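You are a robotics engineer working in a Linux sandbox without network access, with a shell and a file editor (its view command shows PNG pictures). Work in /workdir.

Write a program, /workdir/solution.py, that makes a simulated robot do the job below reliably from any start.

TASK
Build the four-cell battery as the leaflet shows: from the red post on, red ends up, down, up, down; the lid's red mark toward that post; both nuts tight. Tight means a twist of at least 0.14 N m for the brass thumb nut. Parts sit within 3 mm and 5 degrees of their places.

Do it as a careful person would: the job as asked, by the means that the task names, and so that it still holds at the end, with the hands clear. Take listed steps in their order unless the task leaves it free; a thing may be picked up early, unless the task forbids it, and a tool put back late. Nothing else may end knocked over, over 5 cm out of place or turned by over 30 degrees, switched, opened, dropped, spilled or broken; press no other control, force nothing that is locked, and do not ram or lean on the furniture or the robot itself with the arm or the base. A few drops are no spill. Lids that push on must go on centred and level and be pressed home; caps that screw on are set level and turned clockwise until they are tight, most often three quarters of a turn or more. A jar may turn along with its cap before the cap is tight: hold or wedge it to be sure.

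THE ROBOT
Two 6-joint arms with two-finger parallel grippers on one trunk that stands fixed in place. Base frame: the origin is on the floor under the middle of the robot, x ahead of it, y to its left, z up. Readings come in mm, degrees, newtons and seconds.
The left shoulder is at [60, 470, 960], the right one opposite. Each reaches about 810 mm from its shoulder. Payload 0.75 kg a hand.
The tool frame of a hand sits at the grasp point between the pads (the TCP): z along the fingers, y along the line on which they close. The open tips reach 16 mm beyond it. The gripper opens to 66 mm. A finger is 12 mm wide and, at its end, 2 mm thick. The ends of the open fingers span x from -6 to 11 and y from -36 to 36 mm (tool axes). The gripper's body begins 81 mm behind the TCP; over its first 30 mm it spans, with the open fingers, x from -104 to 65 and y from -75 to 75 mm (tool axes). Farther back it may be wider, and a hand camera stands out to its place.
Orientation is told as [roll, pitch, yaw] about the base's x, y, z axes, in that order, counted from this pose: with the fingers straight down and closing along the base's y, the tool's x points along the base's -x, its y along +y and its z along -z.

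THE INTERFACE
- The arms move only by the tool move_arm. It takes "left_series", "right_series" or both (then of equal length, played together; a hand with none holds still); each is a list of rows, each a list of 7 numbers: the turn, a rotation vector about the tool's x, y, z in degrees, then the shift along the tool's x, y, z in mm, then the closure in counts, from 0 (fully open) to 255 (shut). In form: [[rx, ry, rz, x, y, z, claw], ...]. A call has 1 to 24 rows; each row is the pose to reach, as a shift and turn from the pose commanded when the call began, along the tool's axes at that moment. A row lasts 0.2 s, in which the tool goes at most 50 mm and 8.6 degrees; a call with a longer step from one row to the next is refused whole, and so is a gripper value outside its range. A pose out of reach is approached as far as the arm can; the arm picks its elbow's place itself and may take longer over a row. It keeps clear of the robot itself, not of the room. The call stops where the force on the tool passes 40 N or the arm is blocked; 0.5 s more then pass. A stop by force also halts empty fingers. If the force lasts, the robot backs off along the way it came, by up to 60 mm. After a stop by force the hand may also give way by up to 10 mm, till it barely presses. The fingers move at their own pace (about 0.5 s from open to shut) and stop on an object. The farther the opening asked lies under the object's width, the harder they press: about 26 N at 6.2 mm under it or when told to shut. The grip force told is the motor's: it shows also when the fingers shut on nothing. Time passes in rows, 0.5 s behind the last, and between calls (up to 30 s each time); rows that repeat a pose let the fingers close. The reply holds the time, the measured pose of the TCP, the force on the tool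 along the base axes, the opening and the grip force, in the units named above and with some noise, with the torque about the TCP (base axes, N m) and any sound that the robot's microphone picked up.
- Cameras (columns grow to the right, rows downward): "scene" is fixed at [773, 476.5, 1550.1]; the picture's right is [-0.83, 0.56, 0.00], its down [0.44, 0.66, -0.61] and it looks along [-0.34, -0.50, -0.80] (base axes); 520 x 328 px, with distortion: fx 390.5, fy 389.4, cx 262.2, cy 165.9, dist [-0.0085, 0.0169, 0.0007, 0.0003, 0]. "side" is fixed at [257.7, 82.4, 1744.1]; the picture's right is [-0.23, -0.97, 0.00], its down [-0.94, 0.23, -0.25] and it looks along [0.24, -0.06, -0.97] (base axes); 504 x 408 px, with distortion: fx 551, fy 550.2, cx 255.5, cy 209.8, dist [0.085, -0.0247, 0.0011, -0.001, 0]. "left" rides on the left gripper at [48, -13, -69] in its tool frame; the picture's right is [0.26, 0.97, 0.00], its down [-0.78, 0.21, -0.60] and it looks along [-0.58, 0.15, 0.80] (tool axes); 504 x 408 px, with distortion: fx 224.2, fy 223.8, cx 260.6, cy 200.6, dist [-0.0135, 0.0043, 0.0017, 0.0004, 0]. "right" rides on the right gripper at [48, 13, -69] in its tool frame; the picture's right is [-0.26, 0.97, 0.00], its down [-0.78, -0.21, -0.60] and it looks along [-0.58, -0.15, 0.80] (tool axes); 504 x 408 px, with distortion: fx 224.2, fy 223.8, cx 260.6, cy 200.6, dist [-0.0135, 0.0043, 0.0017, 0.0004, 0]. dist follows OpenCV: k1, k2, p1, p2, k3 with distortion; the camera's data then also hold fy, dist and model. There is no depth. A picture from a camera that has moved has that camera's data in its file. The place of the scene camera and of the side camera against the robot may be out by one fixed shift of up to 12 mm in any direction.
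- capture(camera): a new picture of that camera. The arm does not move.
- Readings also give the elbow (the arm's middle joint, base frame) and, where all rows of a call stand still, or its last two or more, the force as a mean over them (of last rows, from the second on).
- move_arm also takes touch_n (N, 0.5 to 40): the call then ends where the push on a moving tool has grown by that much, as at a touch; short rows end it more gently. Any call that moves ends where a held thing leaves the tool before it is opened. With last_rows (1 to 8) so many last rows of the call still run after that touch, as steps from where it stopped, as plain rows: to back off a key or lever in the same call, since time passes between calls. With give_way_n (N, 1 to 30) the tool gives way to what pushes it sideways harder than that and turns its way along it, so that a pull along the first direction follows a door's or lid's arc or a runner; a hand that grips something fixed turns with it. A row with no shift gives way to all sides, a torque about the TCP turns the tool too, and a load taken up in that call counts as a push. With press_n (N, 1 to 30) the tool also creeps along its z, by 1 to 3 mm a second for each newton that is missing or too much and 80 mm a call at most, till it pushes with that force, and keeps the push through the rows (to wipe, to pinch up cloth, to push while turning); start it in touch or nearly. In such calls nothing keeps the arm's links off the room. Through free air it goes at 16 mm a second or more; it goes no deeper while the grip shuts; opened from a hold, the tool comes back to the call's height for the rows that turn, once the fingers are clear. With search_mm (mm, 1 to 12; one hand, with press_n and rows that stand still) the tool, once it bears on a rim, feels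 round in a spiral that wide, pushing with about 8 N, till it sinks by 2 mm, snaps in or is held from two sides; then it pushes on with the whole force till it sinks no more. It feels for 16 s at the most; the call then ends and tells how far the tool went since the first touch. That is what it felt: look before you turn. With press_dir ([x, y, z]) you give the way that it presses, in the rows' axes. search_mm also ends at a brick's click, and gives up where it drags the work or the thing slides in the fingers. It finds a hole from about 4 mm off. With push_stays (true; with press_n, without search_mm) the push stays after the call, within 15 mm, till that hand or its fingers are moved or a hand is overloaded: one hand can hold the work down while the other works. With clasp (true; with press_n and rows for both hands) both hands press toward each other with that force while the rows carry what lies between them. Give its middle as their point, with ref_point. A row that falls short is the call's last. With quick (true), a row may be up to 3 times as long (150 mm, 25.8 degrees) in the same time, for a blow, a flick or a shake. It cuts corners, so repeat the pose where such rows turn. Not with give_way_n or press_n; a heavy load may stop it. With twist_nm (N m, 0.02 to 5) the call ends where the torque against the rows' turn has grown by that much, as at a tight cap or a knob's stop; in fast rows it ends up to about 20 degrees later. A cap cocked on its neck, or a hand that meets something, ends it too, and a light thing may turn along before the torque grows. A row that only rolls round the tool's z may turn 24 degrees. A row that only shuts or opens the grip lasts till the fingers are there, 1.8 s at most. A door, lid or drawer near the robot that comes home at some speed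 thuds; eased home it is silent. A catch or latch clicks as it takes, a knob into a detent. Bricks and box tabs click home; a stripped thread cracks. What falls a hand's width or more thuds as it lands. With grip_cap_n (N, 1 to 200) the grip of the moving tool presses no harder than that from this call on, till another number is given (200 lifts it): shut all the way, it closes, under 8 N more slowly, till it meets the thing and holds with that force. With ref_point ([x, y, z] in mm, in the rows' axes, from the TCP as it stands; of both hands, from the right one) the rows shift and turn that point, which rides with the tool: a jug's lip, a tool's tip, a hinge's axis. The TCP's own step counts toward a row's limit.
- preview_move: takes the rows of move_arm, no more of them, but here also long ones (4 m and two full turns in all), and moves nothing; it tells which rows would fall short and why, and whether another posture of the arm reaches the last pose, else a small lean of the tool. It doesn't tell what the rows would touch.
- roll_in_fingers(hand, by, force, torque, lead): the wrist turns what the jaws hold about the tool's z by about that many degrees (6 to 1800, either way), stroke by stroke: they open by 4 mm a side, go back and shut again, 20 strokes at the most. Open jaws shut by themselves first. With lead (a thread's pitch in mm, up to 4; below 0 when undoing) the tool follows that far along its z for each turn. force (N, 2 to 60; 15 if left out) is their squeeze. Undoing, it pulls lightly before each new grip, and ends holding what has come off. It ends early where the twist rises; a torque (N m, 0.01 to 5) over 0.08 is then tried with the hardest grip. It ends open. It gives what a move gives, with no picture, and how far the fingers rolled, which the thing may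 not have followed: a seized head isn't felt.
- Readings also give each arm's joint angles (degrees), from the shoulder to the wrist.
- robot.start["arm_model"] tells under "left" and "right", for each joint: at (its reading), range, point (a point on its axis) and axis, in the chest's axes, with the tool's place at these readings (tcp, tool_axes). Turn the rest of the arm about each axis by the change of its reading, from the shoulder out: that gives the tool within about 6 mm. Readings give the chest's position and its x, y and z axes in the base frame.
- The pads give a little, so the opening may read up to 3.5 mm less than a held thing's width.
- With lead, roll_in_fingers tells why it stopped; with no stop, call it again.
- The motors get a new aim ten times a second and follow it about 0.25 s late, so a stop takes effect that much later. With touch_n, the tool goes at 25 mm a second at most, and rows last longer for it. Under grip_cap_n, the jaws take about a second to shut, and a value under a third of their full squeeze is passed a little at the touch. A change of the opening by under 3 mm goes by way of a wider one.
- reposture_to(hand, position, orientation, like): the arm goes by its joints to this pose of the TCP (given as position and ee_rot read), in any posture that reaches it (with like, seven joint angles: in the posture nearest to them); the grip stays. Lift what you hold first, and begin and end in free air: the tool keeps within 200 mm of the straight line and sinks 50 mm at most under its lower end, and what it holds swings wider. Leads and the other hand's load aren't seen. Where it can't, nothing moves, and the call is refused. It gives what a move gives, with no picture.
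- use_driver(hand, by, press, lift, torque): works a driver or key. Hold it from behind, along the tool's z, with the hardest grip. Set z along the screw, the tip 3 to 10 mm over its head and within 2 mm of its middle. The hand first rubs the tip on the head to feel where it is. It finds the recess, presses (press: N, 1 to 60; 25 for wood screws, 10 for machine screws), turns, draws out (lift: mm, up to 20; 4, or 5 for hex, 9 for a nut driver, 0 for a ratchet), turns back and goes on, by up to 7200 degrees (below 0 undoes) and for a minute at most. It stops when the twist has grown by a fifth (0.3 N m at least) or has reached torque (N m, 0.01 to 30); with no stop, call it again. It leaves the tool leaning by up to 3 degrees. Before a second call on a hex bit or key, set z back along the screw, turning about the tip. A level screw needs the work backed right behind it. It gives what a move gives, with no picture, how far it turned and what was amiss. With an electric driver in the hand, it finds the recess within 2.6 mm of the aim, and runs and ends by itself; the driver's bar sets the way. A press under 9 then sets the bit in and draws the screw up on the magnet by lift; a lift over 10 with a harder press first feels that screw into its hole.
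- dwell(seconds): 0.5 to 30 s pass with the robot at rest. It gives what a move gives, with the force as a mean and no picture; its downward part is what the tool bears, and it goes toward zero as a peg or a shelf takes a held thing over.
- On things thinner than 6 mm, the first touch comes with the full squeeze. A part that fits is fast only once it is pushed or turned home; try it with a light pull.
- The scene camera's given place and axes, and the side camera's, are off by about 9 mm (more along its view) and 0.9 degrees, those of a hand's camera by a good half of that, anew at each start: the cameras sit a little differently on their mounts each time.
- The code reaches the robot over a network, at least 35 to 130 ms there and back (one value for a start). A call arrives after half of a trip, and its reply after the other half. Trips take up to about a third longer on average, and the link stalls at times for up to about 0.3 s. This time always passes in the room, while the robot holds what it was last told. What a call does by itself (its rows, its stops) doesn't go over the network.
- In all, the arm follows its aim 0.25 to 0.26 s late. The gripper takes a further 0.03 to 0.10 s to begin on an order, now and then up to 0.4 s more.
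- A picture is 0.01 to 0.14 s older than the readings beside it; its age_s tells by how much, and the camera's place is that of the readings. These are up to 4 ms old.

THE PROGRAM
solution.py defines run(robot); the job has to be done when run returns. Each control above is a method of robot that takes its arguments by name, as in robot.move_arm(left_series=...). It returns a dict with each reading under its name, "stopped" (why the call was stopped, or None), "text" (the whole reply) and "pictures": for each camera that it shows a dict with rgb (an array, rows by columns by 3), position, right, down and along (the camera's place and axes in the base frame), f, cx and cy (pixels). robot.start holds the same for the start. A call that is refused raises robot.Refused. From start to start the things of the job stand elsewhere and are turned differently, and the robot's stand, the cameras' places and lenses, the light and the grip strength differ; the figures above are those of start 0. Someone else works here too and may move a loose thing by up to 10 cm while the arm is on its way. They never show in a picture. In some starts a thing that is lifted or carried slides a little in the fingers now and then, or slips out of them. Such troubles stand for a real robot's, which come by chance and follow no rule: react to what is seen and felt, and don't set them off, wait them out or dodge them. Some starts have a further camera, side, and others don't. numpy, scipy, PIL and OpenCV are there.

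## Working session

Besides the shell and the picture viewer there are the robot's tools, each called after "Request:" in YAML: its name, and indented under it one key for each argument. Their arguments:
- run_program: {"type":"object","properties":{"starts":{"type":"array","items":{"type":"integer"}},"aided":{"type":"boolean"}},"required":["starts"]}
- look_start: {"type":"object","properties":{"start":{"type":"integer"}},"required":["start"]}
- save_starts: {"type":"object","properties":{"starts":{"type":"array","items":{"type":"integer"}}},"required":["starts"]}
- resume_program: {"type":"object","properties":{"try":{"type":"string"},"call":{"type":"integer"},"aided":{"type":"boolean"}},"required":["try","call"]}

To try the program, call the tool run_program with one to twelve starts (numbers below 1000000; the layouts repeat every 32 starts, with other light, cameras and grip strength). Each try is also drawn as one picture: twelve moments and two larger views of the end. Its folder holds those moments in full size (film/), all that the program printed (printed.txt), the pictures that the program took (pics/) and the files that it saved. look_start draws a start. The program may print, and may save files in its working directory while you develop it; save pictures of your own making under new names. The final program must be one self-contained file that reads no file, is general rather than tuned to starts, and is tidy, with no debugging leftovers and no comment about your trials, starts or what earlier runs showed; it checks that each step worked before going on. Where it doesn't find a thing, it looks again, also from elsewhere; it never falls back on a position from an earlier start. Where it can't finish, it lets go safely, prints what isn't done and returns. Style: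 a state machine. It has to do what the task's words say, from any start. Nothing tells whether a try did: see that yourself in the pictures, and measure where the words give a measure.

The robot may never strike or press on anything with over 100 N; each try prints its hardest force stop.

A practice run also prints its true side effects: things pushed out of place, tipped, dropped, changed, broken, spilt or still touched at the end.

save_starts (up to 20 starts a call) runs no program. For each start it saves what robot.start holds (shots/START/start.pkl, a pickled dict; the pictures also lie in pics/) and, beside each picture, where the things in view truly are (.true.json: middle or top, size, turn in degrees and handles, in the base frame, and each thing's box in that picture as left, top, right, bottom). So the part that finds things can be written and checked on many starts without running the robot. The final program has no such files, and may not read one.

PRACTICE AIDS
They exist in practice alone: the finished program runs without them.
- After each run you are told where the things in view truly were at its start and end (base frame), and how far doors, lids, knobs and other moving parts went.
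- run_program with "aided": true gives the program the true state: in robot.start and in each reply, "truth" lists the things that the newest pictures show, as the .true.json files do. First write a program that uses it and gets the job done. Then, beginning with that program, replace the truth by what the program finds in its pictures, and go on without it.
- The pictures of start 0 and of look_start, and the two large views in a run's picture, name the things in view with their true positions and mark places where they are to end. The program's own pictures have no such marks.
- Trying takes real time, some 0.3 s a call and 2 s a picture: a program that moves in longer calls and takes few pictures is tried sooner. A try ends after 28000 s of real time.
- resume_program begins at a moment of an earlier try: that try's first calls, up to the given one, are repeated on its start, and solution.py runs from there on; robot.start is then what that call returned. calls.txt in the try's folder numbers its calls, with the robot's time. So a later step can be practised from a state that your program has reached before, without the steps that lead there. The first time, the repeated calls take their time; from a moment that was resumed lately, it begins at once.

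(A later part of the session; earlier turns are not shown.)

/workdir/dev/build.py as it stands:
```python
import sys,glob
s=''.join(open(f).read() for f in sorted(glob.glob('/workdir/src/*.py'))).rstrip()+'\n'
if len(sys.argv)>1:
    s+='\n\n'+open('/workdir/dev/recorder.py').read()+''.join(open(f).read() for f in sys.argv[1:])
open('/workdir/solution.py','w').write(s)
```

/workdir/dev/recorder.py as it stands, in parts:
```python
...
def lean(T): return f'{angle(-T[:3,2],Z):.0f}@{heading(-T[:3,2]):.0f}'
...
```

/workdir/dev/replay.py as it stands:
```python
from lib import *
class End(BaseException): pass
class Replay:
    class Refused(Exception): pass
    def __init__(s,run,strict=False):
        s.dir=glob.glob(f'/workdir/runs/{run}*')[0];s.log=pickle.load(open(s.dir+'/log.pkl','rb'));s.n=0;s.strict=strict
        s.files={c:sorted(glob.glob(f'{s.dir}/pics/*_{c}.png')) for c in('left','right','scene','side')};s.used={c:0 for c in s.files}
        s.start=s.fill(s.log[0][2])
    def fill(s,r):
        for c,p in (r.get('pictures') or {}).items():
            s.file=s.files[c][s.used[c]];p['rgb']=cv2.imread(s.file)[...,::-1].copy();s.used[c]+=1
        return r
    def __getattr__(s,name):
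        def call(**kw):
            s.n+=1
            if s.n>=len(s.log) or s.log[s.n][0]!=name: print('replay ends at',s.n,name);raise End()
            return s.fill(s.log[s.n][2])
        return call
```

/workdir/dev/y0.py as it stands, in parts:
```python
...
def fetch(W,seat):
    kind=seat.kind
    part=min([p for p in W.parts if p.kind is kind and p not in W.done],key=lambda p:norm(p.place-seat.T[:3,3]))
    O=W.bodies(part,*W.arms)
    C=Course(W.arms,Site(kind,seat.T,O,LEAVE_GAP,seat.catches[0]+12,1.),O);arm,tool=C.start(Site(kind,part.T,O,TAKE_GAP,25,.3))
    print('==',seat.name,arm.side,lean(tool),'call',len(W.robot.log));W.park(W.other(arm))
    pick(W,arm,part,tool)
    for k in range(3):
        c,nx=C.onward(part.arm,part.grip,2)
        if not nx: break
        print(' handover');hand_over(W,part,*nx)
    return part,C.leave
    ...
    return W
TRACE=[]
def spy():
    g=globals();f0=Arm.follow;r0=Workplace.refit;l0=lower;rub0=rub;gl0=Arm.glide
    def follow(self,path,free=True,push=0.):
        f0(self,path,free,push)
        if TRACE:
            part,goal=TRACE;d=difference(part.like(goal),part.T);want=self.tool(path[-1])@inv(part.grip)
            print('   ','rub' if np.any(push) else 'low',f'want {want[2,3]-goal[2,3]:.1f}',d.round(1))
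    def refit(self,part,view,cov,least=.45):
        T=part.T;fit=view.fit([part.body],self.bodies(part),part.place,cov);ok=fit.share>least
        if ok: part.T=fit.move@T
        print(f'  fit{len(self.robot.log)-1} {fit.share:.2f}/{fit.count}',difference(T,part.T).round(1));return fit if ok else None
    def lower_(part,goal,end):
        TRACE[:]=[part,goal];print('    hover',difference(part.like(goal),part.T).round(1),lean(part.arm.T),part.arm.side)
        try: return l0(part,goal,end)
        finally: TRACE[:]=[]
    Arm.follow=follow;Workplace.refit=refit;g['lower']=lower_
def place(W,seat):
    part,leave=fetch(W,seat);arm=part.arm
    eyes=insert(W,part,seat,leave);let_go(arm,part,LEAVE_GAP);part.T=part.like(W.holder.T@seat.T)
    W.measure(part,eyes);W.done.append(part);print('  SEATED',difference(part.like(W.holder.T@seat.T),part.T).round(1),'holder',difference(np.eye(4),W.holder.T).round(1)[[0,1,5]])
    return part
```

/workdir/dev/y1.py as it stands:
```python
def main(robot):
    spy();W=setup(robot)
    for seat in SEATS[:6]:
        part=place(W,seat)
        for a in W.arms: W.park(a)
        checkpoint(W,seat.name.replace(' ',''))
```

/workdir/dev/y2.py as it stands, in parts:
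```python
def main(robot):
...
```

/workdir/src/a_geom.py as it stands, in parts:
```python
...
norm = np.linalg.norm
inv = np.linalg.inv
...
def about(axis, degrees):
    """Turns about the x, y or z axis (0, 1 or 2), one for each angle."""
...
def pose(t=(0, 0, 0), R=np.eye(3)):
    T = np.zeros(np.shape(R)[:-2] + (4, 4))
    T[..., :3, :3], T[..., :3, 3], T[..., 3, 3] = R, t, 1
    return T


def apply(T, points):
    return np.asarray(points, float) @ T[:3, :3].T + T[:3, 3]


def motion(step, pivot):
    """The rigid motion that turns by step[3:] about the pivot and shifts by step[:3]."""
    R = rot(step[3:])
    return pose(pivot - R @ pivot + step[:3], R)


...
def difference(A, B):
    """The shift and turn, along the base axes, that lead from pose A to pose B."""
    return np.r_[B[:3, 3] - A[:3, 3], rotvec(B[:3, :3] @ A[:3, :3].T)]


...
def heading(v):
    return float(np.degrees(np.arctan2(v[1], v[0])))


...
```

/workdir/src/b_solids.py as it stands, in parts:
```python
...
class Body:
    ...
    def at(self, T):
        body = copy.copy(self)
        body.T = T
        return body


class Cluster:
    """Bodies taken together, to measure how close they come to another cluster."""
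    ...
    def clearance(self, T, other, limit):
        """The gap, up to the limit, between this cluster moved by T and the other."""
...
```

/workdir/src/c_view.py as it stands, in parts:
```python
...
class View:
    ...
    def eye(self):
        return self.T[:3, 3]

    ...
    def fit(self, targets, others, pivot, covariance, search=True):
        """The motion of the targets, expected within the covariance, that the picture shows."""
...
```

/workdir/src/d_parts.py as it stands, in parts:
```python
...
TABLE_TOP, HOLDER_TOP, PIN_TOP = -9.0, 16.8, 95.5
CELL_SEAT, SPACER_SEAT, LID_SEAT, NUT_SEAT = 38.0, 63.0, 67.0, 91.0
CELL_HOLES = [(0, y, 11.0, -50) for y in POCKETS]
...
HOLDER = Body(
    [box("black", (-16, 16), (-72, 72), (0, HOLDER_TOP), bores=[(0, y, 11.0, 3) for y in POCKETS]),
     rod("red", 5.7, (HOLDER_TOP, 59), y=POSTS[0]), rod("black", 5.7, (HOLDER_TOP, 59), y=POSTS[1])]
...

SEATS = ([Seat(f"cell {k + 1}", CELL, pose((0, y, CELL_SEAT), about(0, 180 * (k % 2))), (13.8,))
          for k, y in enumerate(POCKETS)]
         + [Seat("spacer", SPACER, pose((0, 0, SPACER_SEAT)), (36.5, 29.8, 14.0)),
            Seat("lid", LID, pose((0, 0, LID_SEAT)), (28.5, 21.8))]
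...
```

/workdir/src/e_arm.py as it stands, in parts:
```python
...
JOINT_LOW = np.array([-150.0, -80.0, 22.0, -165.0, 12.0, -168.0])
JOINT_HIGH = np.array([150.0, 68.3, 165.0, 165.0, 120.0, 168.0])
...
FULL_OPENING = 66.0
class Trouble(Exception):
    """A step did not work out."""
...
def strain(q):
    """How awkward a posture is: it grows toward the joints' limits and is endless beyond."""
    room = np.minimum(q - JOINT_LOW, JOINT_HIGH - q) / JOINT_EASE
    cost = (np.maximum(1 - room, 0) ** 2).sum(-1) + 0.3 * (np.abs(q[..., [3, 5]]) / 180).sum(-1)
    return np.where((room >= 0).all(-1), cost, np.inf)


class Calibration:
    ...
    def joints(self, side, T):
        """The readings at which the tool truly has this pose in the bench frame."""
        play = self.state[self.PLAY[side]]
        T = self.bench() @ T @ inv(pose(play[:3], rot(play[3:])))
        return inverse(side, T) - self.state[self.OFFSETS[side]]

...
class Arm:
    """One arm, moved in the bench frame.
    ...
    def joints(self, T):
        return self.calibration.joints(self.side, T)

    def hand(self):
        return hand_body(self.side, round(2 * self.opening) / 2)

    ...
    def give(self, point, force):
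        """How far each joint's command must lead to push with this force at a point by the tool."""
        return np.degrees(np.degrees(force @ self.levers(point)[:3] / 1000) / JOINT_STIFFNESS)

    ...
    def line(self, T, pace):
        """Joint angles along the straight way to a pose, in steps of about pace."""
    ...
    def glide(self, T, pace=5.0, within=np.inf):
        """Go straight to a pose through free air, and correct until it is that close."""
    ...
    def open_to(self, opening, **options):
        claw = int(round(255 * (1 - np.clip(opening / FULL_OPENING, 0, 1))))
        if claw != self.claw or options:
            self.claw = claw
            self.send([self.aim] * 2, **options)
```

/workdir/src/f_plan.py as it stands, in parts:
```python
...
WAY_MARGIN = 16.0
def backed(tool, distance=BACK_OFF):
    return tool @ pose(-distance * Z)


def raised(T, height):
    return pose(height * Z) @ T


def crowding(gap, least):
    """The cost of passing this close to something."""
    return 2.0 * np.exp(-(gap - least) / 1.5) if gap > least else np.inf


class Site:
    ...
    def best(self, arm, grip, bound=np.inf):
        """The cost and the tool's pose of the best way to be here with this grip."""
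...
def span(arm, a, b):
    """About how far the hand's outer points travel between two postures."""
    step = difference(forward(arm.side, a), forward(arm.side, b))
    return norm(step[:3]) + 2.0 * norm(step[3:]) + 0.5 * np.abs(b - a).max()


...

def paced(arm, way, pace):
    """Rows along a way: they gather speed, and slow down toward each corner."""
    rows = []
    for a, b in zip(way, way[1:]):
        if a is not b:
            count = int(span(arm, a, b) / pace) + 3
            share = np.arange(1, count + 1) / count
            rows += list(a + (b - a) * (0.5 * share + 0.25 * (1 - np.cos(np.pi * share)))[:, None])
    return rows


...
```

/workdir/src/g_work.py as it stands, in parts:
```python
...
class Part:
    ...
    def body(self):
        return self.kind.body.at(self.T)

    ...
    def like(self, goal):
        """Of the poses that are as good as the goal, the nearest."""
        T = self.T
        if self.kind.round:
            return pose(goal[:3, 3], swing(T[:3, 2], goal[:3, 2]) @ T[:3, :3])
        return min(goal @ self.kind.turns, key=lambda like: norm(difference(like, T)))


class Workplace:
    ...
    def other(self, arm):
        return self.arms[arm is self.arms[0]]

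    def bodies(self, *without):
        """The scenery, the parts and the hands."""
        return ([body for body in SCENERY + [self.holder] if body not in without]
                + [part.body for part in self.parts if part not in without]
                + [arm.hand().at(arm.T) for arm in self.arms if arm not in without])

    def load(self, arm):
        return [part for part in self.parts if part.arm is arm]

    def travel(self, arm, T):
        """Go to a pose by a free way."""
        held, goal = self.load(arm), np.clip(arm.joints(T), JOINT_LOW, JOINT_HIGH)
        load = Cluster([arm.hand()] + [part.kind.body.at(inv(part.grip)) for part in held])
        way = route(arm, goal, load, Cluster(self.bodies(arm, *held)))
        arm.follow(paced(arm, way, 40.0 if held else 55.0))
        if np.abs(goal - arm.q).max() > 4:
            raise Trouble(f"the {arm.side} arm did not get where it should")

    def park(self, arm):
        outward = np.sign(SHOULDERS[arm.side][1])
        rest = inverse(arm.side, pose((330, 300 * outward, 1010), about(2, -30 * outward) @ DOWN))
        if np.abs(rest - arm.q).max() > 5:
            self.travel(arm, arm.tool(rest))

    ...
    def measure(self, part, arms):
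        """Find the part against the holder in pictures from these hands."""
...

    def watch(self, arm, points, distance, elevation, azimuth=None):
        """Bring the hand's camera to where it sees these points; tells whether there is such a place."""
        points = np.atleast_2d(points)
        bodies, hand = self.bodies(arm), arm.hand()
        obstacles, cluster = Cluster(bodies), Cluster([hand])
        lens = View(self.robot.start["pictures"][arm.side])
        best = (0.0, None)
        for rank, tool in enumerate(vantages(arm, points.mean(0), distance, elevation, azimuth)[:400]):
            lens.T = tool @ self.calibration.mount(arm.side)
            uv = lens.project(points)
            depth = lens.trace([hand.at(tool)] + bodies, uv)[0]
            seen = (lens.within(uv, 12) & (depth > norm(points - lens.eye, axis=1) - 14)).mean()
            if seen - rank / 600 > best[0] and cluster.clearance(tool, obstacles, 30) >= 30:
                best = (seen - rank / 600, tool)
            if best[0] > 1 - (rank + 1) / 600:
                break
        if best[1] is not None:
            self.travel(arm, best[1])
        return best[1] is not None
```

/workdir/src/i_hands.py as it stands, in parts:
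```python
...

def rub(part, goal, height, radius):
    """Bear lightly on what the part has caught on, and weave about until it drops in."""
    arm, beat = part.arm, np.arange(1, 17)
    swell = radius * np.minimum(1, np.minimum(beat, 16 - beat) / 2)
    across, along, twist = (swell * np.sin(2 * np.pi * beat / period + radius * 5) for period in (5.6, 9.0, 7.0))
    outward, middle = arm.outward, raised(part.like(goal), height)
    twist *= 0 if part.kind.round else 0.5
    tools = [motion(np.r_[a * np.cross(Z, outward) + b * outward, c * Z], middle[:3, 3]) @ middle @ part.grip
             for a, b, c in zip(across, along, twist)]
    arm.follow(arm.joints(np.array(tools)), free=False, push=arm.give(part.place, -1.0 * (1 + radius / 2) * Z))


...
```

```bash
cd /workdir && python3 - <<'E'
s=open('src/d_parts.py').read()
s=s.replace("NUT_SEAT = 38.0,","NUT_SEAT = 40.0,").replace("(0, y, 11.0, 3)","(0, y, 11.0, 5)").replace("(13.8,))","(11.8,))").replace("29.8, 14.0)","29.8, 16.0)")
open('src/d_parts.py','w').write(s)
s=open('src/i_hands.py').read()
a=s.index('def rub(')
s=s[:a]+'''def rub(part, middle, radius):
    """Bear lightly on what the part has caught on, and weave about this pose until it drops in."""
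    arm, beat = part.arm, np.arange(1, 17)
    swell = radius * np.minimum(1, np.minimum(beat, 16 - beat) / 2)
    across, along, twist = (swell * np.sin(2 * np.pi * beat / period + radius * 5) for period in (5.6, 9.0, 7.0))
    twist *= 0 if part.kind.round else 0.5
    outward = arm.outward
    tools = [motion(np.r_[a * np.cross(Z, outward) + b * outward, c * Z], middle[:3, 3]) @ middle @ part.grip
             for a, b, c in zip(across, along, twist)]
    arm.follow(arm.joints(np.array(tools)), free=False, push=arm.give(part.place, -(1 + radius / 2) * Z))


def lower(part, goal, rest):
    """Lower the part to this height over the goal; tells whether it got there."""
    arm, radii = part.arm, [1.0, 1.5, 2.0, 2.5]

    def height():
        return part.place[2] - goal[2, 3]

    for _ in range(10):
        wanted = max(rest + 1.2, height() - 7.0)
        arm.follow(arm.line(raised(goal, wanted) @ part.grip, 1.75), free=False)
        caught = height()
        while caught > wanted + 2.2 and height() > caught - 1.5:
            if not radii:
                return False
            rub(part, raised(goal, caught - 0.5), radii.pop(0))
            if height() <= caught - 1.5:
                goal = pose((part.place - goal[:3, 3]) * (1, 1, 0)) @ goal
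        if height() < rest + 3.0:
            return True
    return False


def insert(work, part, seat, leave):
    arm, watcher = part.arm, work.other(part.arm)
    tool = leave.best(arm, part.grip)[1]
    if tool is None:
        raise Trouble(f"the {part.kind.name} cannot be set in as it is held")
    target, entry = tool @ inv(part.grip), seat.catches[0]
    work.park(watcher)
    work.travel(arm, raised(tool, entry + 9))
    watcher.open_to(FULL_OPENING)
    corners = apply(raised(target, entry), part.kind.body.points[::9])
    sideways = heading(arm.outward) + 90 * np.sign(arm.outward[1])
    eyes = [arm, watcher] if work.watch(watcher, corners, 140, 35, sideways) else [arm]
    for _ in range(3):
        for above in (6.0, 3.0):
            work.measure(part, eyes)
            goal = work.holder.T @ target
            arm.glide(raised(goal, entry + above) @ part.grip, 3.0, within=above / 3)
        if lower(part, goal, seat.rest):
            return eyes
        arm.glide(raised(arm.T, max(3.0, entry + 4 - part.place[2] + goal[2, 3])), 2.0)
    raise Trouble(f"the {seat.name} does not go in")


'''
open('src/i_hands.py','w').write(s)
s=open('dev/y0.py').read()
a=s.index('TRACE=[]');b=s.index('def place(')
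s=s[:a]+'''TRACE=[]
def f1(v): return '['+' '.join(f'{x:.1f}' for x in v)+']'
def spy():
    g=globals();f0=Arm.follow;l0=lower
    def follow(self,path,free=True,push=0.):
        f0(self,path,free,push)
        if TRACE:
            part,goal=TRACE;d=difference(goal,part.T);want=self.tool(path[-1])@inv(part.grip)
            print(' ','RUB' if np.any(push) else f'{want[2,3]-goal[2,3]:.1f}',f1(d[:3]),end='')
    def refit(self,part,view,cov,least=.45):
        T=part.T;fit=view.fit([part.body],self.bodies(part),part.place,cov);ok=fit.share>least
        if ok: part.T=fit.move@T
        d=difference(T,part.T);print(f' f{len(self.robot.log)-1}:{fit.share:.2f}/{fit.count}',f'{norm(d[:3]):.1f}mm{norm(d[3:]):.1f}d',end='');return fit if ok else None
    def lower_(part,goal,end):
        TRACE[:]=[part,goal];print('\\n  LOWER',f1(difference(goal,part.T)),lean(part.arm.T),part.arm.side,end='')
        try: return l0(part,goal,end)
        finally: TRACE[:]=[];print()
    Arm.follow=follow;Workplace.refit=refit;g['lower']=lower_
'''+s[b:]
s=s.replace("print(' handover');","print(' HANDOVER',end='');").replace("print('  SEATED',difference(part.like(W.holder.T@seat.T),part.T).round(1),'holder',difference(np.eye(4),W.holder.T).round(1)[[0,1,5]])","print('  SEATED',f1(difference(part.like(W.holder.T@seat.T),part.T)),'holder',f1(difference(np.eye(4),W.holder.T)[[0,1,5]]))")
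open('dev/y0.py','w').write(s)
E
python3 dev/build.py dev/y0.py dev/y1.py
```

```text
(no output)
```

Request:
run_program:
  starts: [9,6]
  aided: true

```text
start 9: the program ran to its end; ended at 350 s after 170 calls; force stops 0; side effects: lp cell0 is still touched; picture: runs/018_start9/film.png
truly, at the start (base frame, mm): teal cell middle [490.0, 200.0, 769.0], turned 0.0 degrees; teal cell middle [490.0, 95.0, 769.0], turned 0.0 degrees; teal cell middle [550.0, 200.0, 769.0], turned 0.0 degrees; teal cell middle [550.0, 95.0, 769.0], turned 0.0 degrees; white spacer middle [490.0, -225.0, 763.0], turned -90.0 degrees; grey contact lid middle [560.0, -225.0, 774.0], turned -90.0 degrees; brass thumb nut middle [476.0, -54.0, 766.0], turned 31.0 degrees; brass thumb nut middle [429.0, 9.0, 757.0], turned 110.0 degrees; roll stick middle [545.0, 352.0, 816.0], turned to -0.0 degrees (shut -25.0, open 25.0); cell holder middle [535.0, -40.0, 807.0], turned -90.0 degrees; cream pack board middle [525.0, -40.0, 758.0], turned -90.0 degrees; transmitter power button middle [545.0, 400.0, 792.0], slid to -0.0 (shut 0.0, open 2.0); radio transmitter middle [568.0, 400.0, 771.0], turned -90.0 degrees; throttle stick middle [533.0, 448.0, 813.0], turned to -25.0 degrees (shut -25.0, open 25.0); cell leaflet middle [705.0, -10.0, 883.0], turned -90.0 degrees; arming switch middle [600.0, 468.0, 806.0], turned to -25.0 degrees (shut -25.0, open 25.0)
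truly, at the end (base frame, mm): teal cell middle [485.0, 91.0, 839.0], turned -90.0 degrees; teal cell middle [535.0, -28.0, 799.0], turned -90.0 degrees; teal cell middle [535.0, -53.0, 799.0], turned -96.0 degrees; teal cell middle [535.0, -4.0, 799.0], turned -22.0 degrees; white spacer middle [490.0, -225.0, 763.0], turned -90.0 degrees; grey contact lid middle [560.0, -225.0, 774.0], turned -90.0 degrees; brass thumb nut middle [476.0, -54.0, 766.0], turned 31.0 degrees; brass thumb nut middle [429.0, 9.0, 757.0], turned 110.0 degrees; cell holder middle [535.0, -41.0, 807.0], turned -90.0 degrees; cream pack board middle [525.0, -40.0, 758.0], turned -90.0 degrees; cell leaflet middle [705.0, -10.0, 883.0], turned -90.0 degrees; roll stick middle [545.0, 352.0, 816.0], turned to -0.0 degrees (shut -25.0, open 25.0); throttle stick middle [533.0, 448.0, 813.0], turned to -25.0 degrees (shut -25.0, open 25.0); transmitter power button middle [545.0, 400.0, 792.0], slid to -0.0 (shut 0.0, open 2.0); radio transmitter middle [568.0, 400.0, 771.0], turned -90.0 degrees; arming switch middle [600.0, 468.0, 806.0], turned to -25.0 degrees (shut -25.0, open 25.0)
truly, parts that move: roll stick turns from -25 (shut) to 25 (open) degrees: -0 at the start, -0 to -0 on the way, -0 at the end; transmitter power button slides from 0 (shut) to 2 (open) mm: -0 at the start, -0 to -0 on the way, -0 at the end; throttle stick turns from -25 (shut) to 25 (open) degrees: -25 at the start, -25 to -25 on the way, -25 at the end; arming switch turns from -25 (shut) to 25 (open) degrees: -25 at the start, -25 to -25 on the way, -25 at the end; motor bell turns from 0 (shut) to 360 (open) degrees: 0 at the start, 0 to 0 on the way, 0 at the end; top parts cabinet drawer slides from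 0 (shut) to 315 (open) mm: 0 at the start, 0 to 0 on the way, 0 at the end; pliers handle turns from 0 (shut) to 35 (open) degrees: 0 at the start, 0 to 0 on the way, 0 at the end
arm, goal, load, Cluster(self.bodies(arm, *held)))
  File "solution.py", line 1017, in route
    raise Trouble(f"the {arm.side} arm has no free way")
<run_path>.Trouble: the right arm has no free way

calls 170 cpu 65

start 6: the program ran to its end; ended at 76 s after 35 calls; force stops 0; side effects: lp cell3 is still touched; picture: runs/018_start6/film.png
truly, at the start (base frame, mm): teal cell middle [490.0, 300.0, 769.0], turned 0.0 degrees; teal cell middle [490.0, 195.0, 769.0], turned 0.0 degrees; teal cell middle [550.0, 300.0, 769.0], turned 0.0 degrees; teal cell middle [550.0, 195.0, 769.0], turned 0.0 degrees; white spacer middle [490.0, -125.0, 763.0], turned -90.0 degrees; grey contact lid middle [560.0, -125.0, 774.0], turned -90.0 degrees; brass thumb nut middle [484.0, 75.0, 766.0], turned -119.0 degrees; brass thumb nut middle [439.0, -113.0, 757.0], turned 67.0 degrees; cell holder middle [535.0, 60.0, 807.0], turned -90.0 degrees; cream pack board middle [525.0, 60.0, 758.0], turned -90.0 degrees; cell leaflet middle [705.0, 90.0, 883.0], turned -90.0 degrees; roll stick middle [545.0, 452.0, 816.0], turned to -0.0 degrees (shut -25.0, open 25.0); transmitter power button middle [545.0, 500.0, 792.0], slid to -0.0 (shut 0.0, open 2.0)
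truly, at the end (base frame, mm): teal cell middle [490.0, 300.0, 769.0], turned 0.0 degrees; teal cell middle [490.0, 195.0, 769.0], turned 0.0 degrees; teal cell middle [550.0, 300.0, 769.0], turned 0.0 degrees; teal cell middle [550.0, 197.0, 792.0], turned 34.0 degrees; white spacer middle [490.0, -125.0, 763.0], turned -90.0 degrees; grey contact lid middle [560.0, -125.0, 774.0], turned -90.0 degrees; brass thumb nut middle [484.0, 75.0, 766.0], turned -119.0 degrees; brass thumb nut middle [439.0, -113.0, 757.0], turned 67.0 degrees; cell holder middle [535.0, 60.0, 807.0], turned -90.0 degrees; cream pack board middle [525.0, 60.0, 758.0], turned -90.0 degrees; cell leaflet middle [705.0, 90.0, 883.0], turned -90.0 degrees; roll stick middle [545.0, 452.0, 816.0], turned to -0.0 degrees (shut -25.0, open 25.0); transmitter power button middle [545.0, 500.0, 792.0], slid to -0.0 (shut 0.0, open 2.0); radio transmitter middle [567.0, 500.0, 771.0], turned -90.0 degrees; throttle stick middle [533.0, 548.0, 813.0], turned to -25.0 degrees (shut -25.0, open 25.0); tare button middle [732.0, 525.0, 772.0], slid to -0.0 (shut 0.0, open 2.0)
truly, parts that move: roll stick turns from -25 (shut) to 25 (open) degrees: -0 at the start, -0 to -0 on the way, -0 at the end; transmitter power button slides from 0 (shut) to 2 (open) mm: -0 at the start, -0 to -0 on the way, -0 at the end; throttle stick turns from -25 (shut) to 25 (open) degrees: -25 at the start, -25 to -25 on the way, -25 at the end; arming switch turns from -25 (shut) to 25 (open) degrees: -25 at the start, -25 to -25 on the way, -25 at the end; motor bell turns from 0 (shut) to 360 (open) degrees: 0 at the start, 0 to 0 on the way, 0 at the end; tare button slides from 0 (shut) to 2 (open) mm: -0 at the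 start, -0 to -0 on the way, -0 at the end
(arm, goal, load, Cluster(self.bodies(arm, *held)))
  File "solution.py", line 1017, in route
    raise Trouble(f"the {arm.side} arm has no free way")
<run_path>.Trouble: the left arm has no free way

calls 35 cpu 12
```

```bash
cd /workdir; for d in runs/018*; do ls -l --time-style=full-iso $d/out.txt $d/pics/000_left.png | cut -c30-; head -c 6500 $d/out.txt; done
```

```text
06 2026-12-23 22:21:52.751455072 +0000 runs/018_start6/out.txt
61 1970-01-01 00:00:00.000000000 +0000 runs/018_start6/pics/000_left.png
== cell 1 left 17@-116 call 20
 f22:0.87/101 0.3mm0.6d f27:0.81/105 0.1mm0.2d f35:0.77/94 0.6mm1.8dTraceback (most recent call last):
  File "solution.py", line 1325, in run
    try: main(R)
         ~~~~^^^
  File "solution.py", line 1391, in main
    part=place(W,seat)
  File "solution.py", line 1385, in place
    eyes=insert(W,part,seat,leave);let_go(arm,part,LEAVE_GAP);part.T=part.like(W.holder.T@seat.T)
  File "solution.py", line 1280, in insert
    work.travel(arm, raised(tool, entry + 9))
    ~~~~~~~~~~~^^^^^^^^^^^^^^^^^^^^^^^^^^^^^^
  File "solution.py", line 1107, in travel
    way = route(arm, goal, load, Cluster(self.bodies(arm, *held)))
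  File "solution.py", line 1017, in route
    raise Trouble(f"the {arm.side} arm has no free way")
<run_path>.Trouble: the left arm has no free way

16 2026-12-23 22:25:43.355464799 +0000 runs/018_start9/out.txt
19 1970-01-01 00:00:00.000000000 +0000 runs/018_start9/pics/000_left.png
== cell 1 left 30@90 call 19
 f21:0.71/64 0.7mm0.9d f24:0.60/46 0.2mm0.3d f28:0.67/46 1.4mm0.7d HANDOVER f30:0.86/56 2.2mm2.3d f33:0.88/81 1.8mm0.9d f36:0.85/85 0.2mm0.2d f49:0.69/83 0.3mm1.2d f55:0.63/92 0.2mm0.5d f56:0.68/53 1.0mm0.5d f59:0.56/80 0.9mm0.5d f60:0.66/55 0.4mm0.3d
  LOWER [0.2 0.6 14.9 0.1 -0.0 -0.0] 34@-111 right  7.9 [-0.1 0.0 6.0]  1.2 [-0.2 -0.1 0.4]
 f70:0.84/70 0.9mm1.7d f71:0.62/63 0.5mm1.1d  SEATED [-0.5 -0.2 -0.1 0.7 0.8 -0.0] holder [-0.4 -0.2 0.1]
checkpoint cell1 74
== cell 2 left 30@90 call 75
 f78:0.86/101 0.4mm0.3d f81:0.85/111 0.2mm0.0d f86:0.80/103 0.5mm1.0d f91:0.30/7 0.0mm0.0d f92:0.72/61 0.4mm1.5d f94:0.20/4 0.0mm0.0d f95:0.70/64 0.7mm0.4d
  LOWER [-0.4 0.3 13.2 0.2 0.3 -0.1] 60@89 left  6.2 [-0.3 0.4 5.1]  1.2 [0.3 -0.1 0.4]
 f103:0.00/0 0.0mm0.0d f104:0.75/50 0.3mm0.9d  SEATED [-0.2 -0.2 0.0 0.1 -0.9 0.0] holder [-0.5 -0.1 -0.0]
checkpoint cell2 107
== cell 3 left 21@-110 call 108
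 f110:0.89/105 0.3mm0.4d f113:0.77/105 0.2mm0.3d f118:0.73/97 0.9mm2.6d f122:0.00/0 0.0mm0.0d f123:0.90/82 1.0mm2.4d f125:0.00/0 0.0mm0.0d f126:0.89/83 0.4mm0.4d
  LOWER [0.5 0.3 15.1 0.3 -0.1 -0.1] 70@90 left  8.1 [-0.6 0.0 7.5]  1.2 [0.5 -0.8 2.0]
 f138:0.00/0 0.0mm0.0d f139:0.72/54 0.8mm1.3d  SEATED [0.4 -0.2 0.2 0.7 -1.1 0.0] holder [-0.3 -0.1 0.0]
checkpoint cell3 142
== cell 4 left 5@-90 call 143
 f145:0.58/70 0.4mm0.9d f148:0.52/68 0.3mm0.1d f153:0.57/79 0.7mm1.2d HANDOVER f156:0.48/61 0.3mm0.6d f160:0.72/38 1.1mm1.4d f162:0.82/56 0.2mm0.3d f170:0.70/60 1.1mm0.9dTraceback (most recent call last):
  File "solution.py", line 1325, in run
    try: main(R)
         ~~~~^^^
  File "solution.py", line 1391, in main
    part=place(W,seat)
  File "solution.py", line 1385, in place
    eyes=insert(W,part,seat,leave);let_go(arm,part,LEAVE_GAP);part.T=part.like(W.holder.T@seat.T)
  File "solution.py", line 1280, in insert
    work.travel(arm, raised(tool, entry + 9))
    ~~~~~~~~~~~^^^^^^^^^^^^^^^^^^^^^^^^^^^^^^
  File "solution.py", line 1107, in travel
    way = route(arm, goal, load, Cluster(self.bodies(arm, *held)))
  File "solution.py", line 1017, in route
    raise Trouble(f"the {arm.side} arm has no free way")
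<run_path>.Trouble: the right arm has no free way
```

```bash
cd /workdir && cat > dev/t22.py <<'E'
from replay import *
import builtins;pr=builtins.print
for f in ['recorder','y0','y1']: exec(open(f'dev/{f}.py').read())
spy=lambda:None;checkpoint=lambda *a:None;r0=route
def route(arm,goal,load,obstacles):
    try: return r0(arm,goal,load,obstacles)
    except Trouble:
        pr(arm.side,'from',arm.q,arm.T[:3,3],lean(arm.T),'to',goal,arm.tool(goal)[:3,3],lean(arm.tool(goal)))
        for q in(arm.q,goal):
            pr([round(load.clearance(pose(s)@arm.tool(q),obstacles,30),1) for s in [(0,0,0),(0,0,15),(0,0,35),(0,0,70),(-30,0,70),(-20,0,120),(-70,0,180)]],[np.isfinite(strain(arm.joints(pose(s)@arm.tool(q)))) for s in [(0,0,35),(0,0,70),(-30,0,70),(-20,0,120),(-70,0,180)]])
        raise
for run in sys.argv[1:]:
    R=Replay(run);print=lambda *a,**k:None
    try: main(R)
    except (End,Trouble) as e: pr(e)
E
(OMP_NUM_THREADS=1 python3 dev/t22.py 018_start6 > /tmp/a.txt 2>&1 & OMP_NUM_THREADS=1 python3 dev/t22.py 018_start9 >/tmp/b.txt 2>&1; wait); tail -n 8 /tmp/a.txt /tmp/b.txt | cut -c1-300
```

```text
==> /tmp/a.txt <==
the left arm has no free way

==> /tmp/b.txt <==
the right arm has no free way
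```

```bash
cd /workdir && sed -i 's/^for run in sys.argv/import lib;lib.route=route\nfor run in sys.argv/' dev/t22.py && (OMP_NUM_THREADS=1 python3 dev/t22.py 018_start6 > /tmp/a.txt 2>&1 & OMP_NUM_THREADS=1 python3 dev/t22.py 018_start9 >/tmp/b.txt 2>&1; wait); tail -n 8 /tmp/a.txt /tmp/b.txt | sed 's/np.float64//g;s/np.True_/T/g;s/np.False_/F/g' | cut -c1-300
```

```text
==> /tmp/a.txt <==
left from [-36.34  57.35  47.43  15.82  78.21  48.43] [ 13.53 118.38  44.61] 17@-115 to [-19.05  54.4   78.07 -94.72  65.99 131.22] [ 0.1  48.77 79.43] 77@90
[(11.9), (17.3), (21.9), 30, 30, 30, 30] [T, T, T, T, T]
[(8.1), (8.1), (8.1), (11.7), (25.1), 30, 30] [T, T, T, T, T]
the left arm has no free way

==> /tmp/b.txt <==
right from [  61.46   51.72   74.19 -108.5    28.35    1.02] [-76.36 123.85  85.43] 67@-147 to [ 34.95  53.32  47.4   16.11  66.82 -53.61] [  0.25 -34.86  87.38] 19@-97
[30, 30, 30, 30, 30, 30, 30] [T, T, T, T, T]
[(3.1), (3.1), (3.1), (12.0), (20.8), 30, 30] [T, T, T, T, T]
the right arm has no free way
```

```bash
cd /workdir && python3 - <<'E'
s=open('src/f_plan.py').read()
a=s.index('def route(');b=s.index('def paced(')
s=s[:a]+'''class Router:
    """Ways on which a hand with its load keeps clear of the obstacles, and above whatever lies about."""

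    SHIFTS = [(0, 0, 0), (0, 0, 18), (-18, 0, 8), (18, 0, 8), (0, 18, 8), (0, -18, 8), (0, 0, 40), (-25, 0, 30),
              (0, 0, 75), (-35, 0, 75), (-20, 0, 120), (-70, 0, 180)]
    LOWEST = 34.0

    def __init__(self, arm, load, obstacles):
        self.arm, self.load, self.obstacles = arm, Cluster(load), Cluster(obstacles)

    def gap(self, q):
        return self.load.clearance(self.arm.tool(q), self.obstacles, WAY_MARGIN)

    def free(self, q):
        return apply(self.arm.tool(q), self.load.points)[:, 2].min() > self.LOWEST and self.gap(q) > WAY_MARGIN - 1.5

    def moved(self, q, shift):
        return np.clip(self.arm.joints(pose(shift) @ self.arm.tool(q)), JOINT_LOW, JOINT_HIGH) if any(shift) else q

    def between(self, a, b, step):
        return (a + (b - a) * share for share in np.linspace(0, 1, int(span(self.arm, a, b) / step) + 2)[1:])

    def exits(self, q):
        """Free postures, the nearest first, to which the way from q gets no tighter than it is there."""
        room, back = min(self.gap(q), 12.0) - 1.0, -self.arm.tool(q)[:3, 2]
        for shift in sorted(self.SHIFTS + [25 * back, 60 * back], key=norm):
            out = self.moved(q, shift)
            if self.free(out) and all(self.gap(step) > room for step in self.between(q, out, 10)):
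                yield out

    def way(self, start, goal):
        """The postures at the corners of a way."""
        outs, ins = list(self.exits(start)), list(self.exits(goal))
        ways = [[start, a, b, goal] for a in outs for b in ins]
        ways += [[start, a, self.moved((a + b) / 2, shift), b, goal]
                 for a in outs[::4] for b in ins[::4] for shift in self.SHIFTS[-4:] + [(-160, 0, 100)]]
        for way in sorted(ways, key=lambda way: sum(span(self.arm, a, b) for a, b in zip(way, way[1:]))):
            if all(self.free(q) for a, b in zip(way[1:], way[2:-1]) for q in self.between(a, b, 14)):
                return way
        raise Trouble(f"the {self.arm.side} arm has no free way")


'''+s[b:]
s=s.replace("return 2.0 * np.exp(","return 3.0 * np.exp(")
open('src/f_plan.py','w').write(s)
s=open('src/g_work.py').read()
a=s.index('    def travel(');b=s.index('    def park(')
s=s[:a]+'''    def router(self, arm):
        held = self.load(arm)
        load = [arm.hand()] + [part.kind.body.at(inv(part.grip)) for part in held]
        return Router(arm, load, self.bodies(arm, *held))

    def travel(self, arm, T, short=False):
        """Go to a pose by a free way, or stop short of it where the way gets tight."""
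        way = self.router(arm).way(arm.q, np.clip(arm.joints(T), JOINT_LOW, JOINT_HIGH))
        way = way[:-1] if short else way
        arm.follow(paced(arm, way, 40.0 if self.load(arm) else 55.0) or way[-1:])
        if np.abs(way[-1] - arm.q).max() > 4:
            raise Trouble(f"the {arm.side} arm did not get where it should")

'''+s[b:]
open('src/g_work.py','w').write(s)
s=open('src/i_hands.py').read()
s=s.replace("work.travel(arm, raised(tool, entry + 9))","work.travel(arm, raised(tool, entry + 7), short=True)")
s=s.replace('''    eyes = [arm, watcher] if work.watch(watcher, corners, 140, 35, sideways) else [arm]
''','''    later = [arm.hand().at(raised(tool, height)) for height in (0, entry)] + [arm.hand().at(backed(tool))]
    eyes = [arm, watcher] if work.watch(watcher, corners, 140, 35, sideways, later) else [arm]
''')
s=s.replace("3.0, within=above / 3)","4.0, within=above / 3)")
open('src/i_hands.py','w').write(s)
s=open('src/g_work.py').read()
s=s.replace("def watch(self, arm, points, distance, elevation, azimuth=None):","def watch(self, arm, points, distance, elevation, azimuth=None, later=()):")
s=s.replace("bodies, hand = self.bodies(arm), arm.hand()","bodies, hand = self.bodies(arm) + list(later), arm.hand()")
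open('src/g_work.py','w').write(s)
E
python3 dev/build.py dev/y0.py dev/y1.py
```

```text
(no output)
```

Request:
run_program:
  starts: [9,6,1]
  aided: true

```text
start 9: the program ran to its end; ended at 616 s after 297 calls; force stops 0; side effects: none; picture: runs/019_start9/film.png
truly, at the start (base frame, mm): teal cell middle [490.0, 200.0, 769.0], turned 0.0 degrees; teal cell middle [490.0, 95.0, 769.0], turned 0.0 degrees; teal cell middle [550.0, 200.0, 769.0], turned 0.0 degrees; teal cell middle [550.0, 95.0, 769.0], turned 0.0 degrees; white spacer middle [490.0, -225.0, 763.0], turned -90.0 degrees; grey contact lid middle [560.0, -225.0, 774.0], turned -90.0 degrees; brass thumb nut middle [476.0, -54.0, 766.0], turned 31.0 degrees; brass thumb nut middle [429.0, 9.0, 757.0], turned 110.0 degrees; roll stick middle [545.0, 352.0, 816.0], turned to -0.0 degrees (shut -25.0, open 25.0); cell holder middle [535.0, -40.0, 807.0], turned -90.0 degrees; cream pack board middle [525.0, -40.0, 758.0], turned -90.0 degrees; transmitter power button middle [545.0, 400.0, 792.0], slid to -0.0 (shut 0.0, open 2.0); radio transmitter middle [568.0, 400.0, 771.0], turned -90.0 degrees; throttle stick middle [533.0, 448.0, 813.0], turned to -25.0 degrees (shut -25.0, open 25.0); cell leaflet middle [705.0, -10.0, 883.0], turned -90.0 degrees; arming switch middle [600.0, 468.0, 806.0], turned to -25.0 degrees (shut -25.0, open 25.0)
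truly, at the end (base frame, mm): teal cell middle [534.0, -78.0, 799.0], turned 172.0 degrees; teal cell middle [534.0, -29.0, 799.0], turned -90.0 degrees; teal cell middle [535.0, -53.0, 799.0], turned -97.0 degrees; teal cell middle [535.0, -4.0, 799.0], turned -30.0 degrees; white spacer middle [534.0, -41.0, 823.0], turned 90.0 degrees; grey contact lid middle [534.0, -41.0, 842.0], turned -90.0 degrees; brass thumb nut middle [476.0, -54.0, 766.0], turned 31.0 degrees; brass thumb nut middle [429.0, 9.0, 757.0], turned 110.0 degrees; roll stick middle [545.0, 352.0, 816.0], turned to -0.0 degrees (shut -25.0, open 25.0); throttle stick middle [533.0, 448.0, 813.0], turned to -25.0 degrees (shut -25.0, open 25.0); transmitter power button middle [545.0, 400.0, 792.0], slid to -0.0 (shut 0.0, open 2.0); radio transmitter middle [568.0, 400.0, 771.0], turned -90.0 degrees; arming switch middle [600.0, 468.0, 806.0], turned to -25.0 degrees (shut -25.0, open 25.0); cell holder middle [534.0, -41.0, 807.0], turned -90.0 degrees; cream pack board middle [525.0, -40.0, 758.0], turned -90.0 degrees
truly, parts that move: roll stick turns from -25 (shut) to 25 (open) degrees: -0 at the start, -0 to -0 on the way, -0 at the end; transmitter power button slides from 0 (shut) to 2 (open) mm: -0 at the start, -0 to -0 on the way, -0 at the end; throttle stick turns from -25 (shut) to 25 (open) degrees: -25 at the start, -25 to -25 on the way, -25 at the end; arming switch turns from -25 (shut) to 25 (open) degrees: -25 at the start, -25 to -25 on the way, -25 at the end; top parts cabinet drawer slides from 0 (shut) to 315 (open) mm: 0 at the start, 0 to 0 on the way, 0 at the end; motor bell turns from 0 (shut) to 360 (open) degrees: 0 at the start, 0 to 0 on the way, 0 at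 the end; pliers handle turns from 0 (shut) to 35 (open) degrees: 0 at the start, 0 to 0 on the way, 0 at the end
calls 297 cpu 87

start 6: the program ran to its end; ended at 396 s after 176 calls; force stops 0; side effects: lp cell0 is still touched; picture: runs/019_start6/film.png
truly, at the start (base frame, mm): teal cell middle [490.0, 300.0, 769.0], turned 0.0 degrees; teal cell middle [490.0, 195.0, 769.0], turned 0.0 degrees; teal cell middle [550.0, 300.0, 769.0], turned 0.0 degrees; teal cell middle [550.0, 195.0, 769.0], turned 0.0 degrees; white spacer middle [490.0, -125.0, 763.0], turned -90.0 degrees; grey contact lid middle [560.0, -125.0, 774.0], turned -90.0 degrees; brass thumb nut middle [484.0, 75.0, 766.0], turned -119.0 degrees; brass thumb nut middle [439.0, -113.0, 757.0], turned 67.0 degrees; cell holder middle [535.0, 60.0, 807.0], turned -90.0 degrees; cream pack board middle [525.0, 60.0, 758.0], turned -90.0 degrees; cell leaflet middle [705.0, 90.0, 883.0], turned -90.0 degrees; roll stick middle [545.0, 452.0, 816.0], turned to -0.0 degrees (shut -25.0, open 25.0); transmitter power button middle [545.0, 500.0, 792.0], slid to -0.0 (shut 0.0, open 2.0)
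truly, at the end (base frame, mm): teal cell middle [534.0, 23.0, 811.0], turned -8.0 degrees; teal cell middle [534.0, 73.0, 799.0], turned -90.0 degrees; teal cell middle [534.0, 49.0, 799.0], turned -90.0 degrees; teal cell middle [534.0, 97.0, 799.0], turned -94.0 degrees; white spacer middle [490.0, -125.0, 763.0], turned -90.0 degrees; grey contact lid middle [560.0, -125.0, 774.0], turned -90.0 degrees; brass thumb nut middle [484.0, 75.0, 766.0], turned -119.0 degrees; brass thumb nut middle [439.0, -113.0, 757.0], turned 67.0 degrees; cell holder middle [534.0, 61.0, 807.0], turned -90.0 degrees; cream pack board middle [525.0, 60.0, 758.0], turned -90.0 degrees; cell leaflet middle [705.0, 90.0, 883.0], turned -90.0 degrees; motor bell middle [836.0, -129.0, 925.0], turned to 0.0 degrees (shut 0.0, open 360.0); red propeller nut middle [836.0, -129.0, 947.0], turned -90.0 degrees; roll stick middle [545.0, 452.0, 816.0], turned to -0.0 degrees (shut -25.0, open 25.0)
truly, parts that move: roll stick turns from -25 (shut) to 25 (open) degrees: -0 at the start, -0 to -0 on the way, -0 at the end; transmitter power button slides from 0 (shut) to 2 (open) mm: -0 at the start, -0 to -0 on the way, -0 at the end; throttle stick turns from -25 (shut) to 25 (open) degrees: -25 at the start, -25 to -25 on the way, -25 at the end; arming switch turns from -25 (shut) to 25 (open) degrees: -25 at the start, -25 to -25 on the way, -25 at the end; motor bell turns from 0 (shut) to 360 (open) degrees: 0 at the start, 0 to 0 on the way, 0 at the end; tare button slides from 0 (shut) to 2 (open) mm: -0 at the start, -0 to -0 on the way, -0 at the end
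^^^^^^^^^^^^^^^^^^^^^^^^^^^^^^^^^^^^^^^^^^^^^^^^^^^^^^^^^^^^
  File "solution.py", line 813, in glide
    raise Trouble(f"the {self.side} arm is held up")
<run_path>.Trouble: the right arm is held up

calls 176 cpu 75

start 1: the program ran to its end; ended at 266 s after 112 calls; force stops 0; side effects: lp cell2 is still touched; picture: runs/019_start1/film.png
truly, at the start (base frame, mm): teal cell middle [440.0, 150.0, 769.0], turned 0.0 degrees; teal cell middle [440.0, 45.0, 769.0], turned 0.0 degrees; teal cell middle [500.0, 150.0, 769.0], turned 0.0 degrees; teal cell middle [500.0, 45.0, 769.0], turned 0.0 degrees; white spacer middle [440.0, -275.0, 763.0], turned -90.0 degrees; grey contact lid middle [510.0, -275.0, 774.0], turned -90.0 degrees; brass thumb nut middle [423.0, -101.0, 766.0], turned 73.0 degrees; brass thumb nut middle [374.0, -28.0, 757.0], turned 163.0 degrees; roll stick middle [495.0, 302.0, 816.0], turned to -0.0 degrees (shut -25.0, open 25.0); cell holder middle [485.0, -90.0, 807.0], turned -90.0 degrees; transmitter power button middle [495.0, 350.0, 792.0], slid to -0.0 (shut 0.0, open 2.0); cream pack board middle [475.0, -90.0, 758.0], turned -90.0 degrees; radio transmitter middle [518.0, 350.0, 771.0], turned -90.0 degrees; throttle stick middle [483.0, 398.0, 813.0], turned to -25.0 degrees (shut -25.0, open 25.0); arming switch middle [550.0, 418.0, 806.0], turned to -25.0 degrees (shut -25.0, open 25.0); cell leaflet middle [655.0, -60.0, 883.0], turned -90.0 degrees
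truly, at the end (base frame, mm): teal cell middle [440.0, 150.0, 769.0], turned 0.0 degrees; teal cell middle [485.0, -78.0, 799.0], turned -90.0 degrees; teal cell middle [435.0, 43.0, 836.0], turned -93.0 degrees; teal cell middle [485.0, -53.0, 799.0], turned -8.0 degrees; white spacer middle [440.0, -275.0, 763.0], turned -90.0 degrees; grey contact lid middle [510.0, -275.0, 774.0], turned -90.0 degrees; brass thumb nut middle [433.0, -41.0, 766.0], turned 80.0 degrees; brass thumb nut middle [374.0, -28.0, 757.0], turned 163.0 degrees; cell holder middle [484.0, -90.0, 807.0], turned -90.0 degrees; cream pack board middle [475.0, -90.0, 758.0], turned -90.0 degrees; cell leaflet middle [655.0, -60.0, 883.0], turned -90.0 degrees; roll stick middle [495.0, 302.0, 816.0], turned to -0.0 degrees (shut -25.0, open 25.0); transmitter power button middle [495.0, 350.0, 792.0], slid to -0.0 (shut 0.0, open 2.0); radio transmitter middle [518.0, 350.0, 771.0], turned -90.0 degrees; throttle stick middle [483.0, 398.0, 813.0], turned to -25.0 degrees (shut -25.0, open 25.0); arming switch middle [550.0, 418.0, 806.0], turned to -25.0 degrees (shut -25.0, open 25.0)
truly, parts that move: roll stick turns from -25 (shut) to 25 (open) degrees: -0 at the start, -0 to -0 on the way, -0 at the end; transmitter power button slides from 0 (shut) to 2 (open) mm: -0 at the start, -0 to -0 on the way, -0 at the end; throttle stick turns from -25 (shut) to 25 (open) degrees: -25 at the start, -25 to -25 on the way, -25 at the end; arming switch turns from -25 (shut) to 25 (open) degrees: -25 at the start, -25 to -25 on the way, -25 at the end; tare button slides from 0 (shut) to 2 (open) mm: -0 at the start, -0 to -0 on the way, -0 at the end; motor bell turns from 0 (shut) to 360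 (open) degrees: 0 at the start, 0 to 0 on the way, 0 at the end; pliers handle turns from 0 (shut) to 35 (open) degrees: 0 at the start, 0 to 0 on the way, 0 at the end
    ~~~~~~~~~~~~^^^^^^^^^^^^^^^
  File "solution.py", line 1170, in measure
    raise Trouble(f"the {part.kind.name} is not where it should be")
<run_path>.Trouble: the cell is not where it should be

calls 112 cpu 61
```

```bash
cd /workdir; for d in runs/019*; do ls -l --time-style=full-iso $d/out.txt | cut -c38-; grep -v '^ f\|^checkp\|^  File\|^    ' $d/out.txt | cut -c1-330 | head -n 30;  grep -o 'SEATED.*' $d/out.txt; done
```

```text
-23 23:44:54.291665185 +0000 runs/019_start1/out.txt
== cell 1 left 20@90 call 20
  LOWER [0.6 0.5 15.4 0.0 -0.1 0.1] 46@-97 right  8.4 [-0.7 -0.6 7.4]  1.2 [-0.1 0.1 1.2]
== cell 2 left 30@90 call 66
  LOWER [-0.2 -0.0 14.9 0.4 0.1 0.0] 59@90 left  7.9 [-0.6 0.6 6.8]  1.2 [0.0 0.5 0.2]
== cell 3 left 5@-90 call 102
<run_path>.Trouble: the cell is not where it should be

SEATED [0.3 -0.3 0.1 -0.7 0.9 0.0] holder [-0.4 -0.2 0.2]
SEATED [-0.4 -0.2 0.3 -0.1 -0.8 -0.0] holder [-0.5 0.2 0.1]
-23 23:46:43.931669810 +0000 runs/019_start6/out.txt
== cell 1 left 17@-116 call 20
  LOWER [-0.2 -0.1 16.1 -0.1 0.0 -0.1] 76@90 left  9.1 [0.4 -0.2 10.5]  3.5 [0.9 -1.8 10.3]  RUB [-2.2 0.4 4.1]  1.2 [-2.2 0.5 0.3]
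== cell 2 left 35@90 call 64
  LOWER [-0.1 0.0 15.1 0.1 0.2 0.2] 56@90 left  8.1 [-0.1 0.4 6.7]  1.2 [-0.5 0.4 0.5]
== cell 3 left 30@-90 call 96
  LOWER [-0.1 -0.3 15.6 0.1 0.1 -0.0] 59@90 left  8.6 [0.1 -0.3 9.7]  2.7 [-0.4 0.1 3.2]  1.2 [-0.8 -0.0 1.7]
== cell 4 left 5@-90 call 131
<run_path>.Trouble: the right arm is held up

SEATED [-0.6 0.6 -0.2 1.1 0.1 0.0] holder [-0.0 0.1 0.1]
SEATED [-0.8 -0.6 0.1 0.2 -0.8 0.0] holder [-0.6 0.7 0.1]
SEATED [-0.6 0.0 -0.1 -1.1 0.8 -0.0] holder [-0.6 0.5 -0.0]
-23 23:50:08.613410542 +0000 runs/019_start9/out.txt
== cell 1 left 15@90 call 19
  LOWER [-0.0 -0.0 16.3 0.0 0.1 0.2] 35@-118 right  9.3 [0.7 0.7 10.2]  3.2 [1.7 1.4 10.4]  RUB [-0.9 -1.1 3.7]  1.2 [0.1 -1.2 2.5]
== cell 2 left 35@90 call 68
  LOWER [0.1 0.5 13.4 0.1 0.2 0.1] 56@89 left  6.4 [0.3 0.2 4.9]  1.2 [-0.4 -0.2 0.2]
== cell 3 left 21@-110 call 107
  LOWER [0.2 -0.2 15.2 0.4 0.0 0.0] 70@90 left  8.2 [-0.4 -0.1 9.1]  2.1 [0.3 -0.7 4.4]  RUB [0.0 1.2 1.2]
== cell 4 left 5@-90 call 144
  LOWER [0.6 0.1 14.7 -0.1 0.1 -0.1] 20@-100 right  7.7 [1.0 1.2 10.7]  RUB [-0.7 -0.4 8.6]  1.6 [-1.0 -0.6 2.5]
== spacer right 25@90 call 197
  LOWER [-0.2 -0.1 39.4 -0.1 0.1 0.2] 25@-89 right  32.4 [0.5 -0.2 34.9]  RUB [-0.4 -1.2 31.8]  24.8 [0.8 -0.3 30.8]  RUB [-2.2 -1.0 24.9]  17.9 [-0.6 -0.3 21.9]  RUB [-2.4 -0.7 17.9]  10.9 [-0.7 -0.6 16.4]  RUB [-4.7 -0.8 11.7]  4.7 [-2.9 -0.7 9.5]
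  LOWER [-0.3 -0.9 37.5 -0.1 0.2 -0.1] 25@-88 right  30.5 [-0.2 -0.3 27.2]  20.2 [0.4 0.1 18.4]  11.4 [1.5 0.3 17.1]  RUB [-0.3 -0.8 12.7]  5.7 [-0.5 -0.5 5.4]  1.2 [-0.6 -0.7 1.7]
== lid right 30@-90 call 260
  LOWER [0.6 -0.4 32.0 -0.2 -0.0 0.2] 30@-90 right  25.0 [0.3 -0.5 26.9]  19.9 [-0.1 -0.2 21.0]  14.0 [-0.0 -0.3 16.1]  9.1 [0.3 -0.2 11.3]  4.3 [0.2 -0.2 6.4]  1.2 [0.1 0.1 3.2]  1.2 [-0.0 0.0 2.8]
SEATED [-0.2 -0.2 -0.1 0.2 0.8 -0.0] holder [-0.2 -0.3 0.1]
SEATED [-0.8 -0.3 -0.2 -0.2 -0.9 0.0] holder [-0.3 -0.3 0.1]
SEATED [0.8 0.2 0.1 0.4 -1.4 0.0] holder [-0.2 -0.3 -0.1]
SEATED [-0.5 -0.3 -0.7 -0.9 0.4 -0.0] holder [-0.2 -0.4 -0.3]
SEATED [0.0 -0.4 1.0 0.0 -0.8 0.1] holder [-0.6 -0.7 -0.1]
SEATED [0.0 -0.2 1.2 0.1 -0.3 0.2] holder [-0.6 -0.6 -0.1]
```

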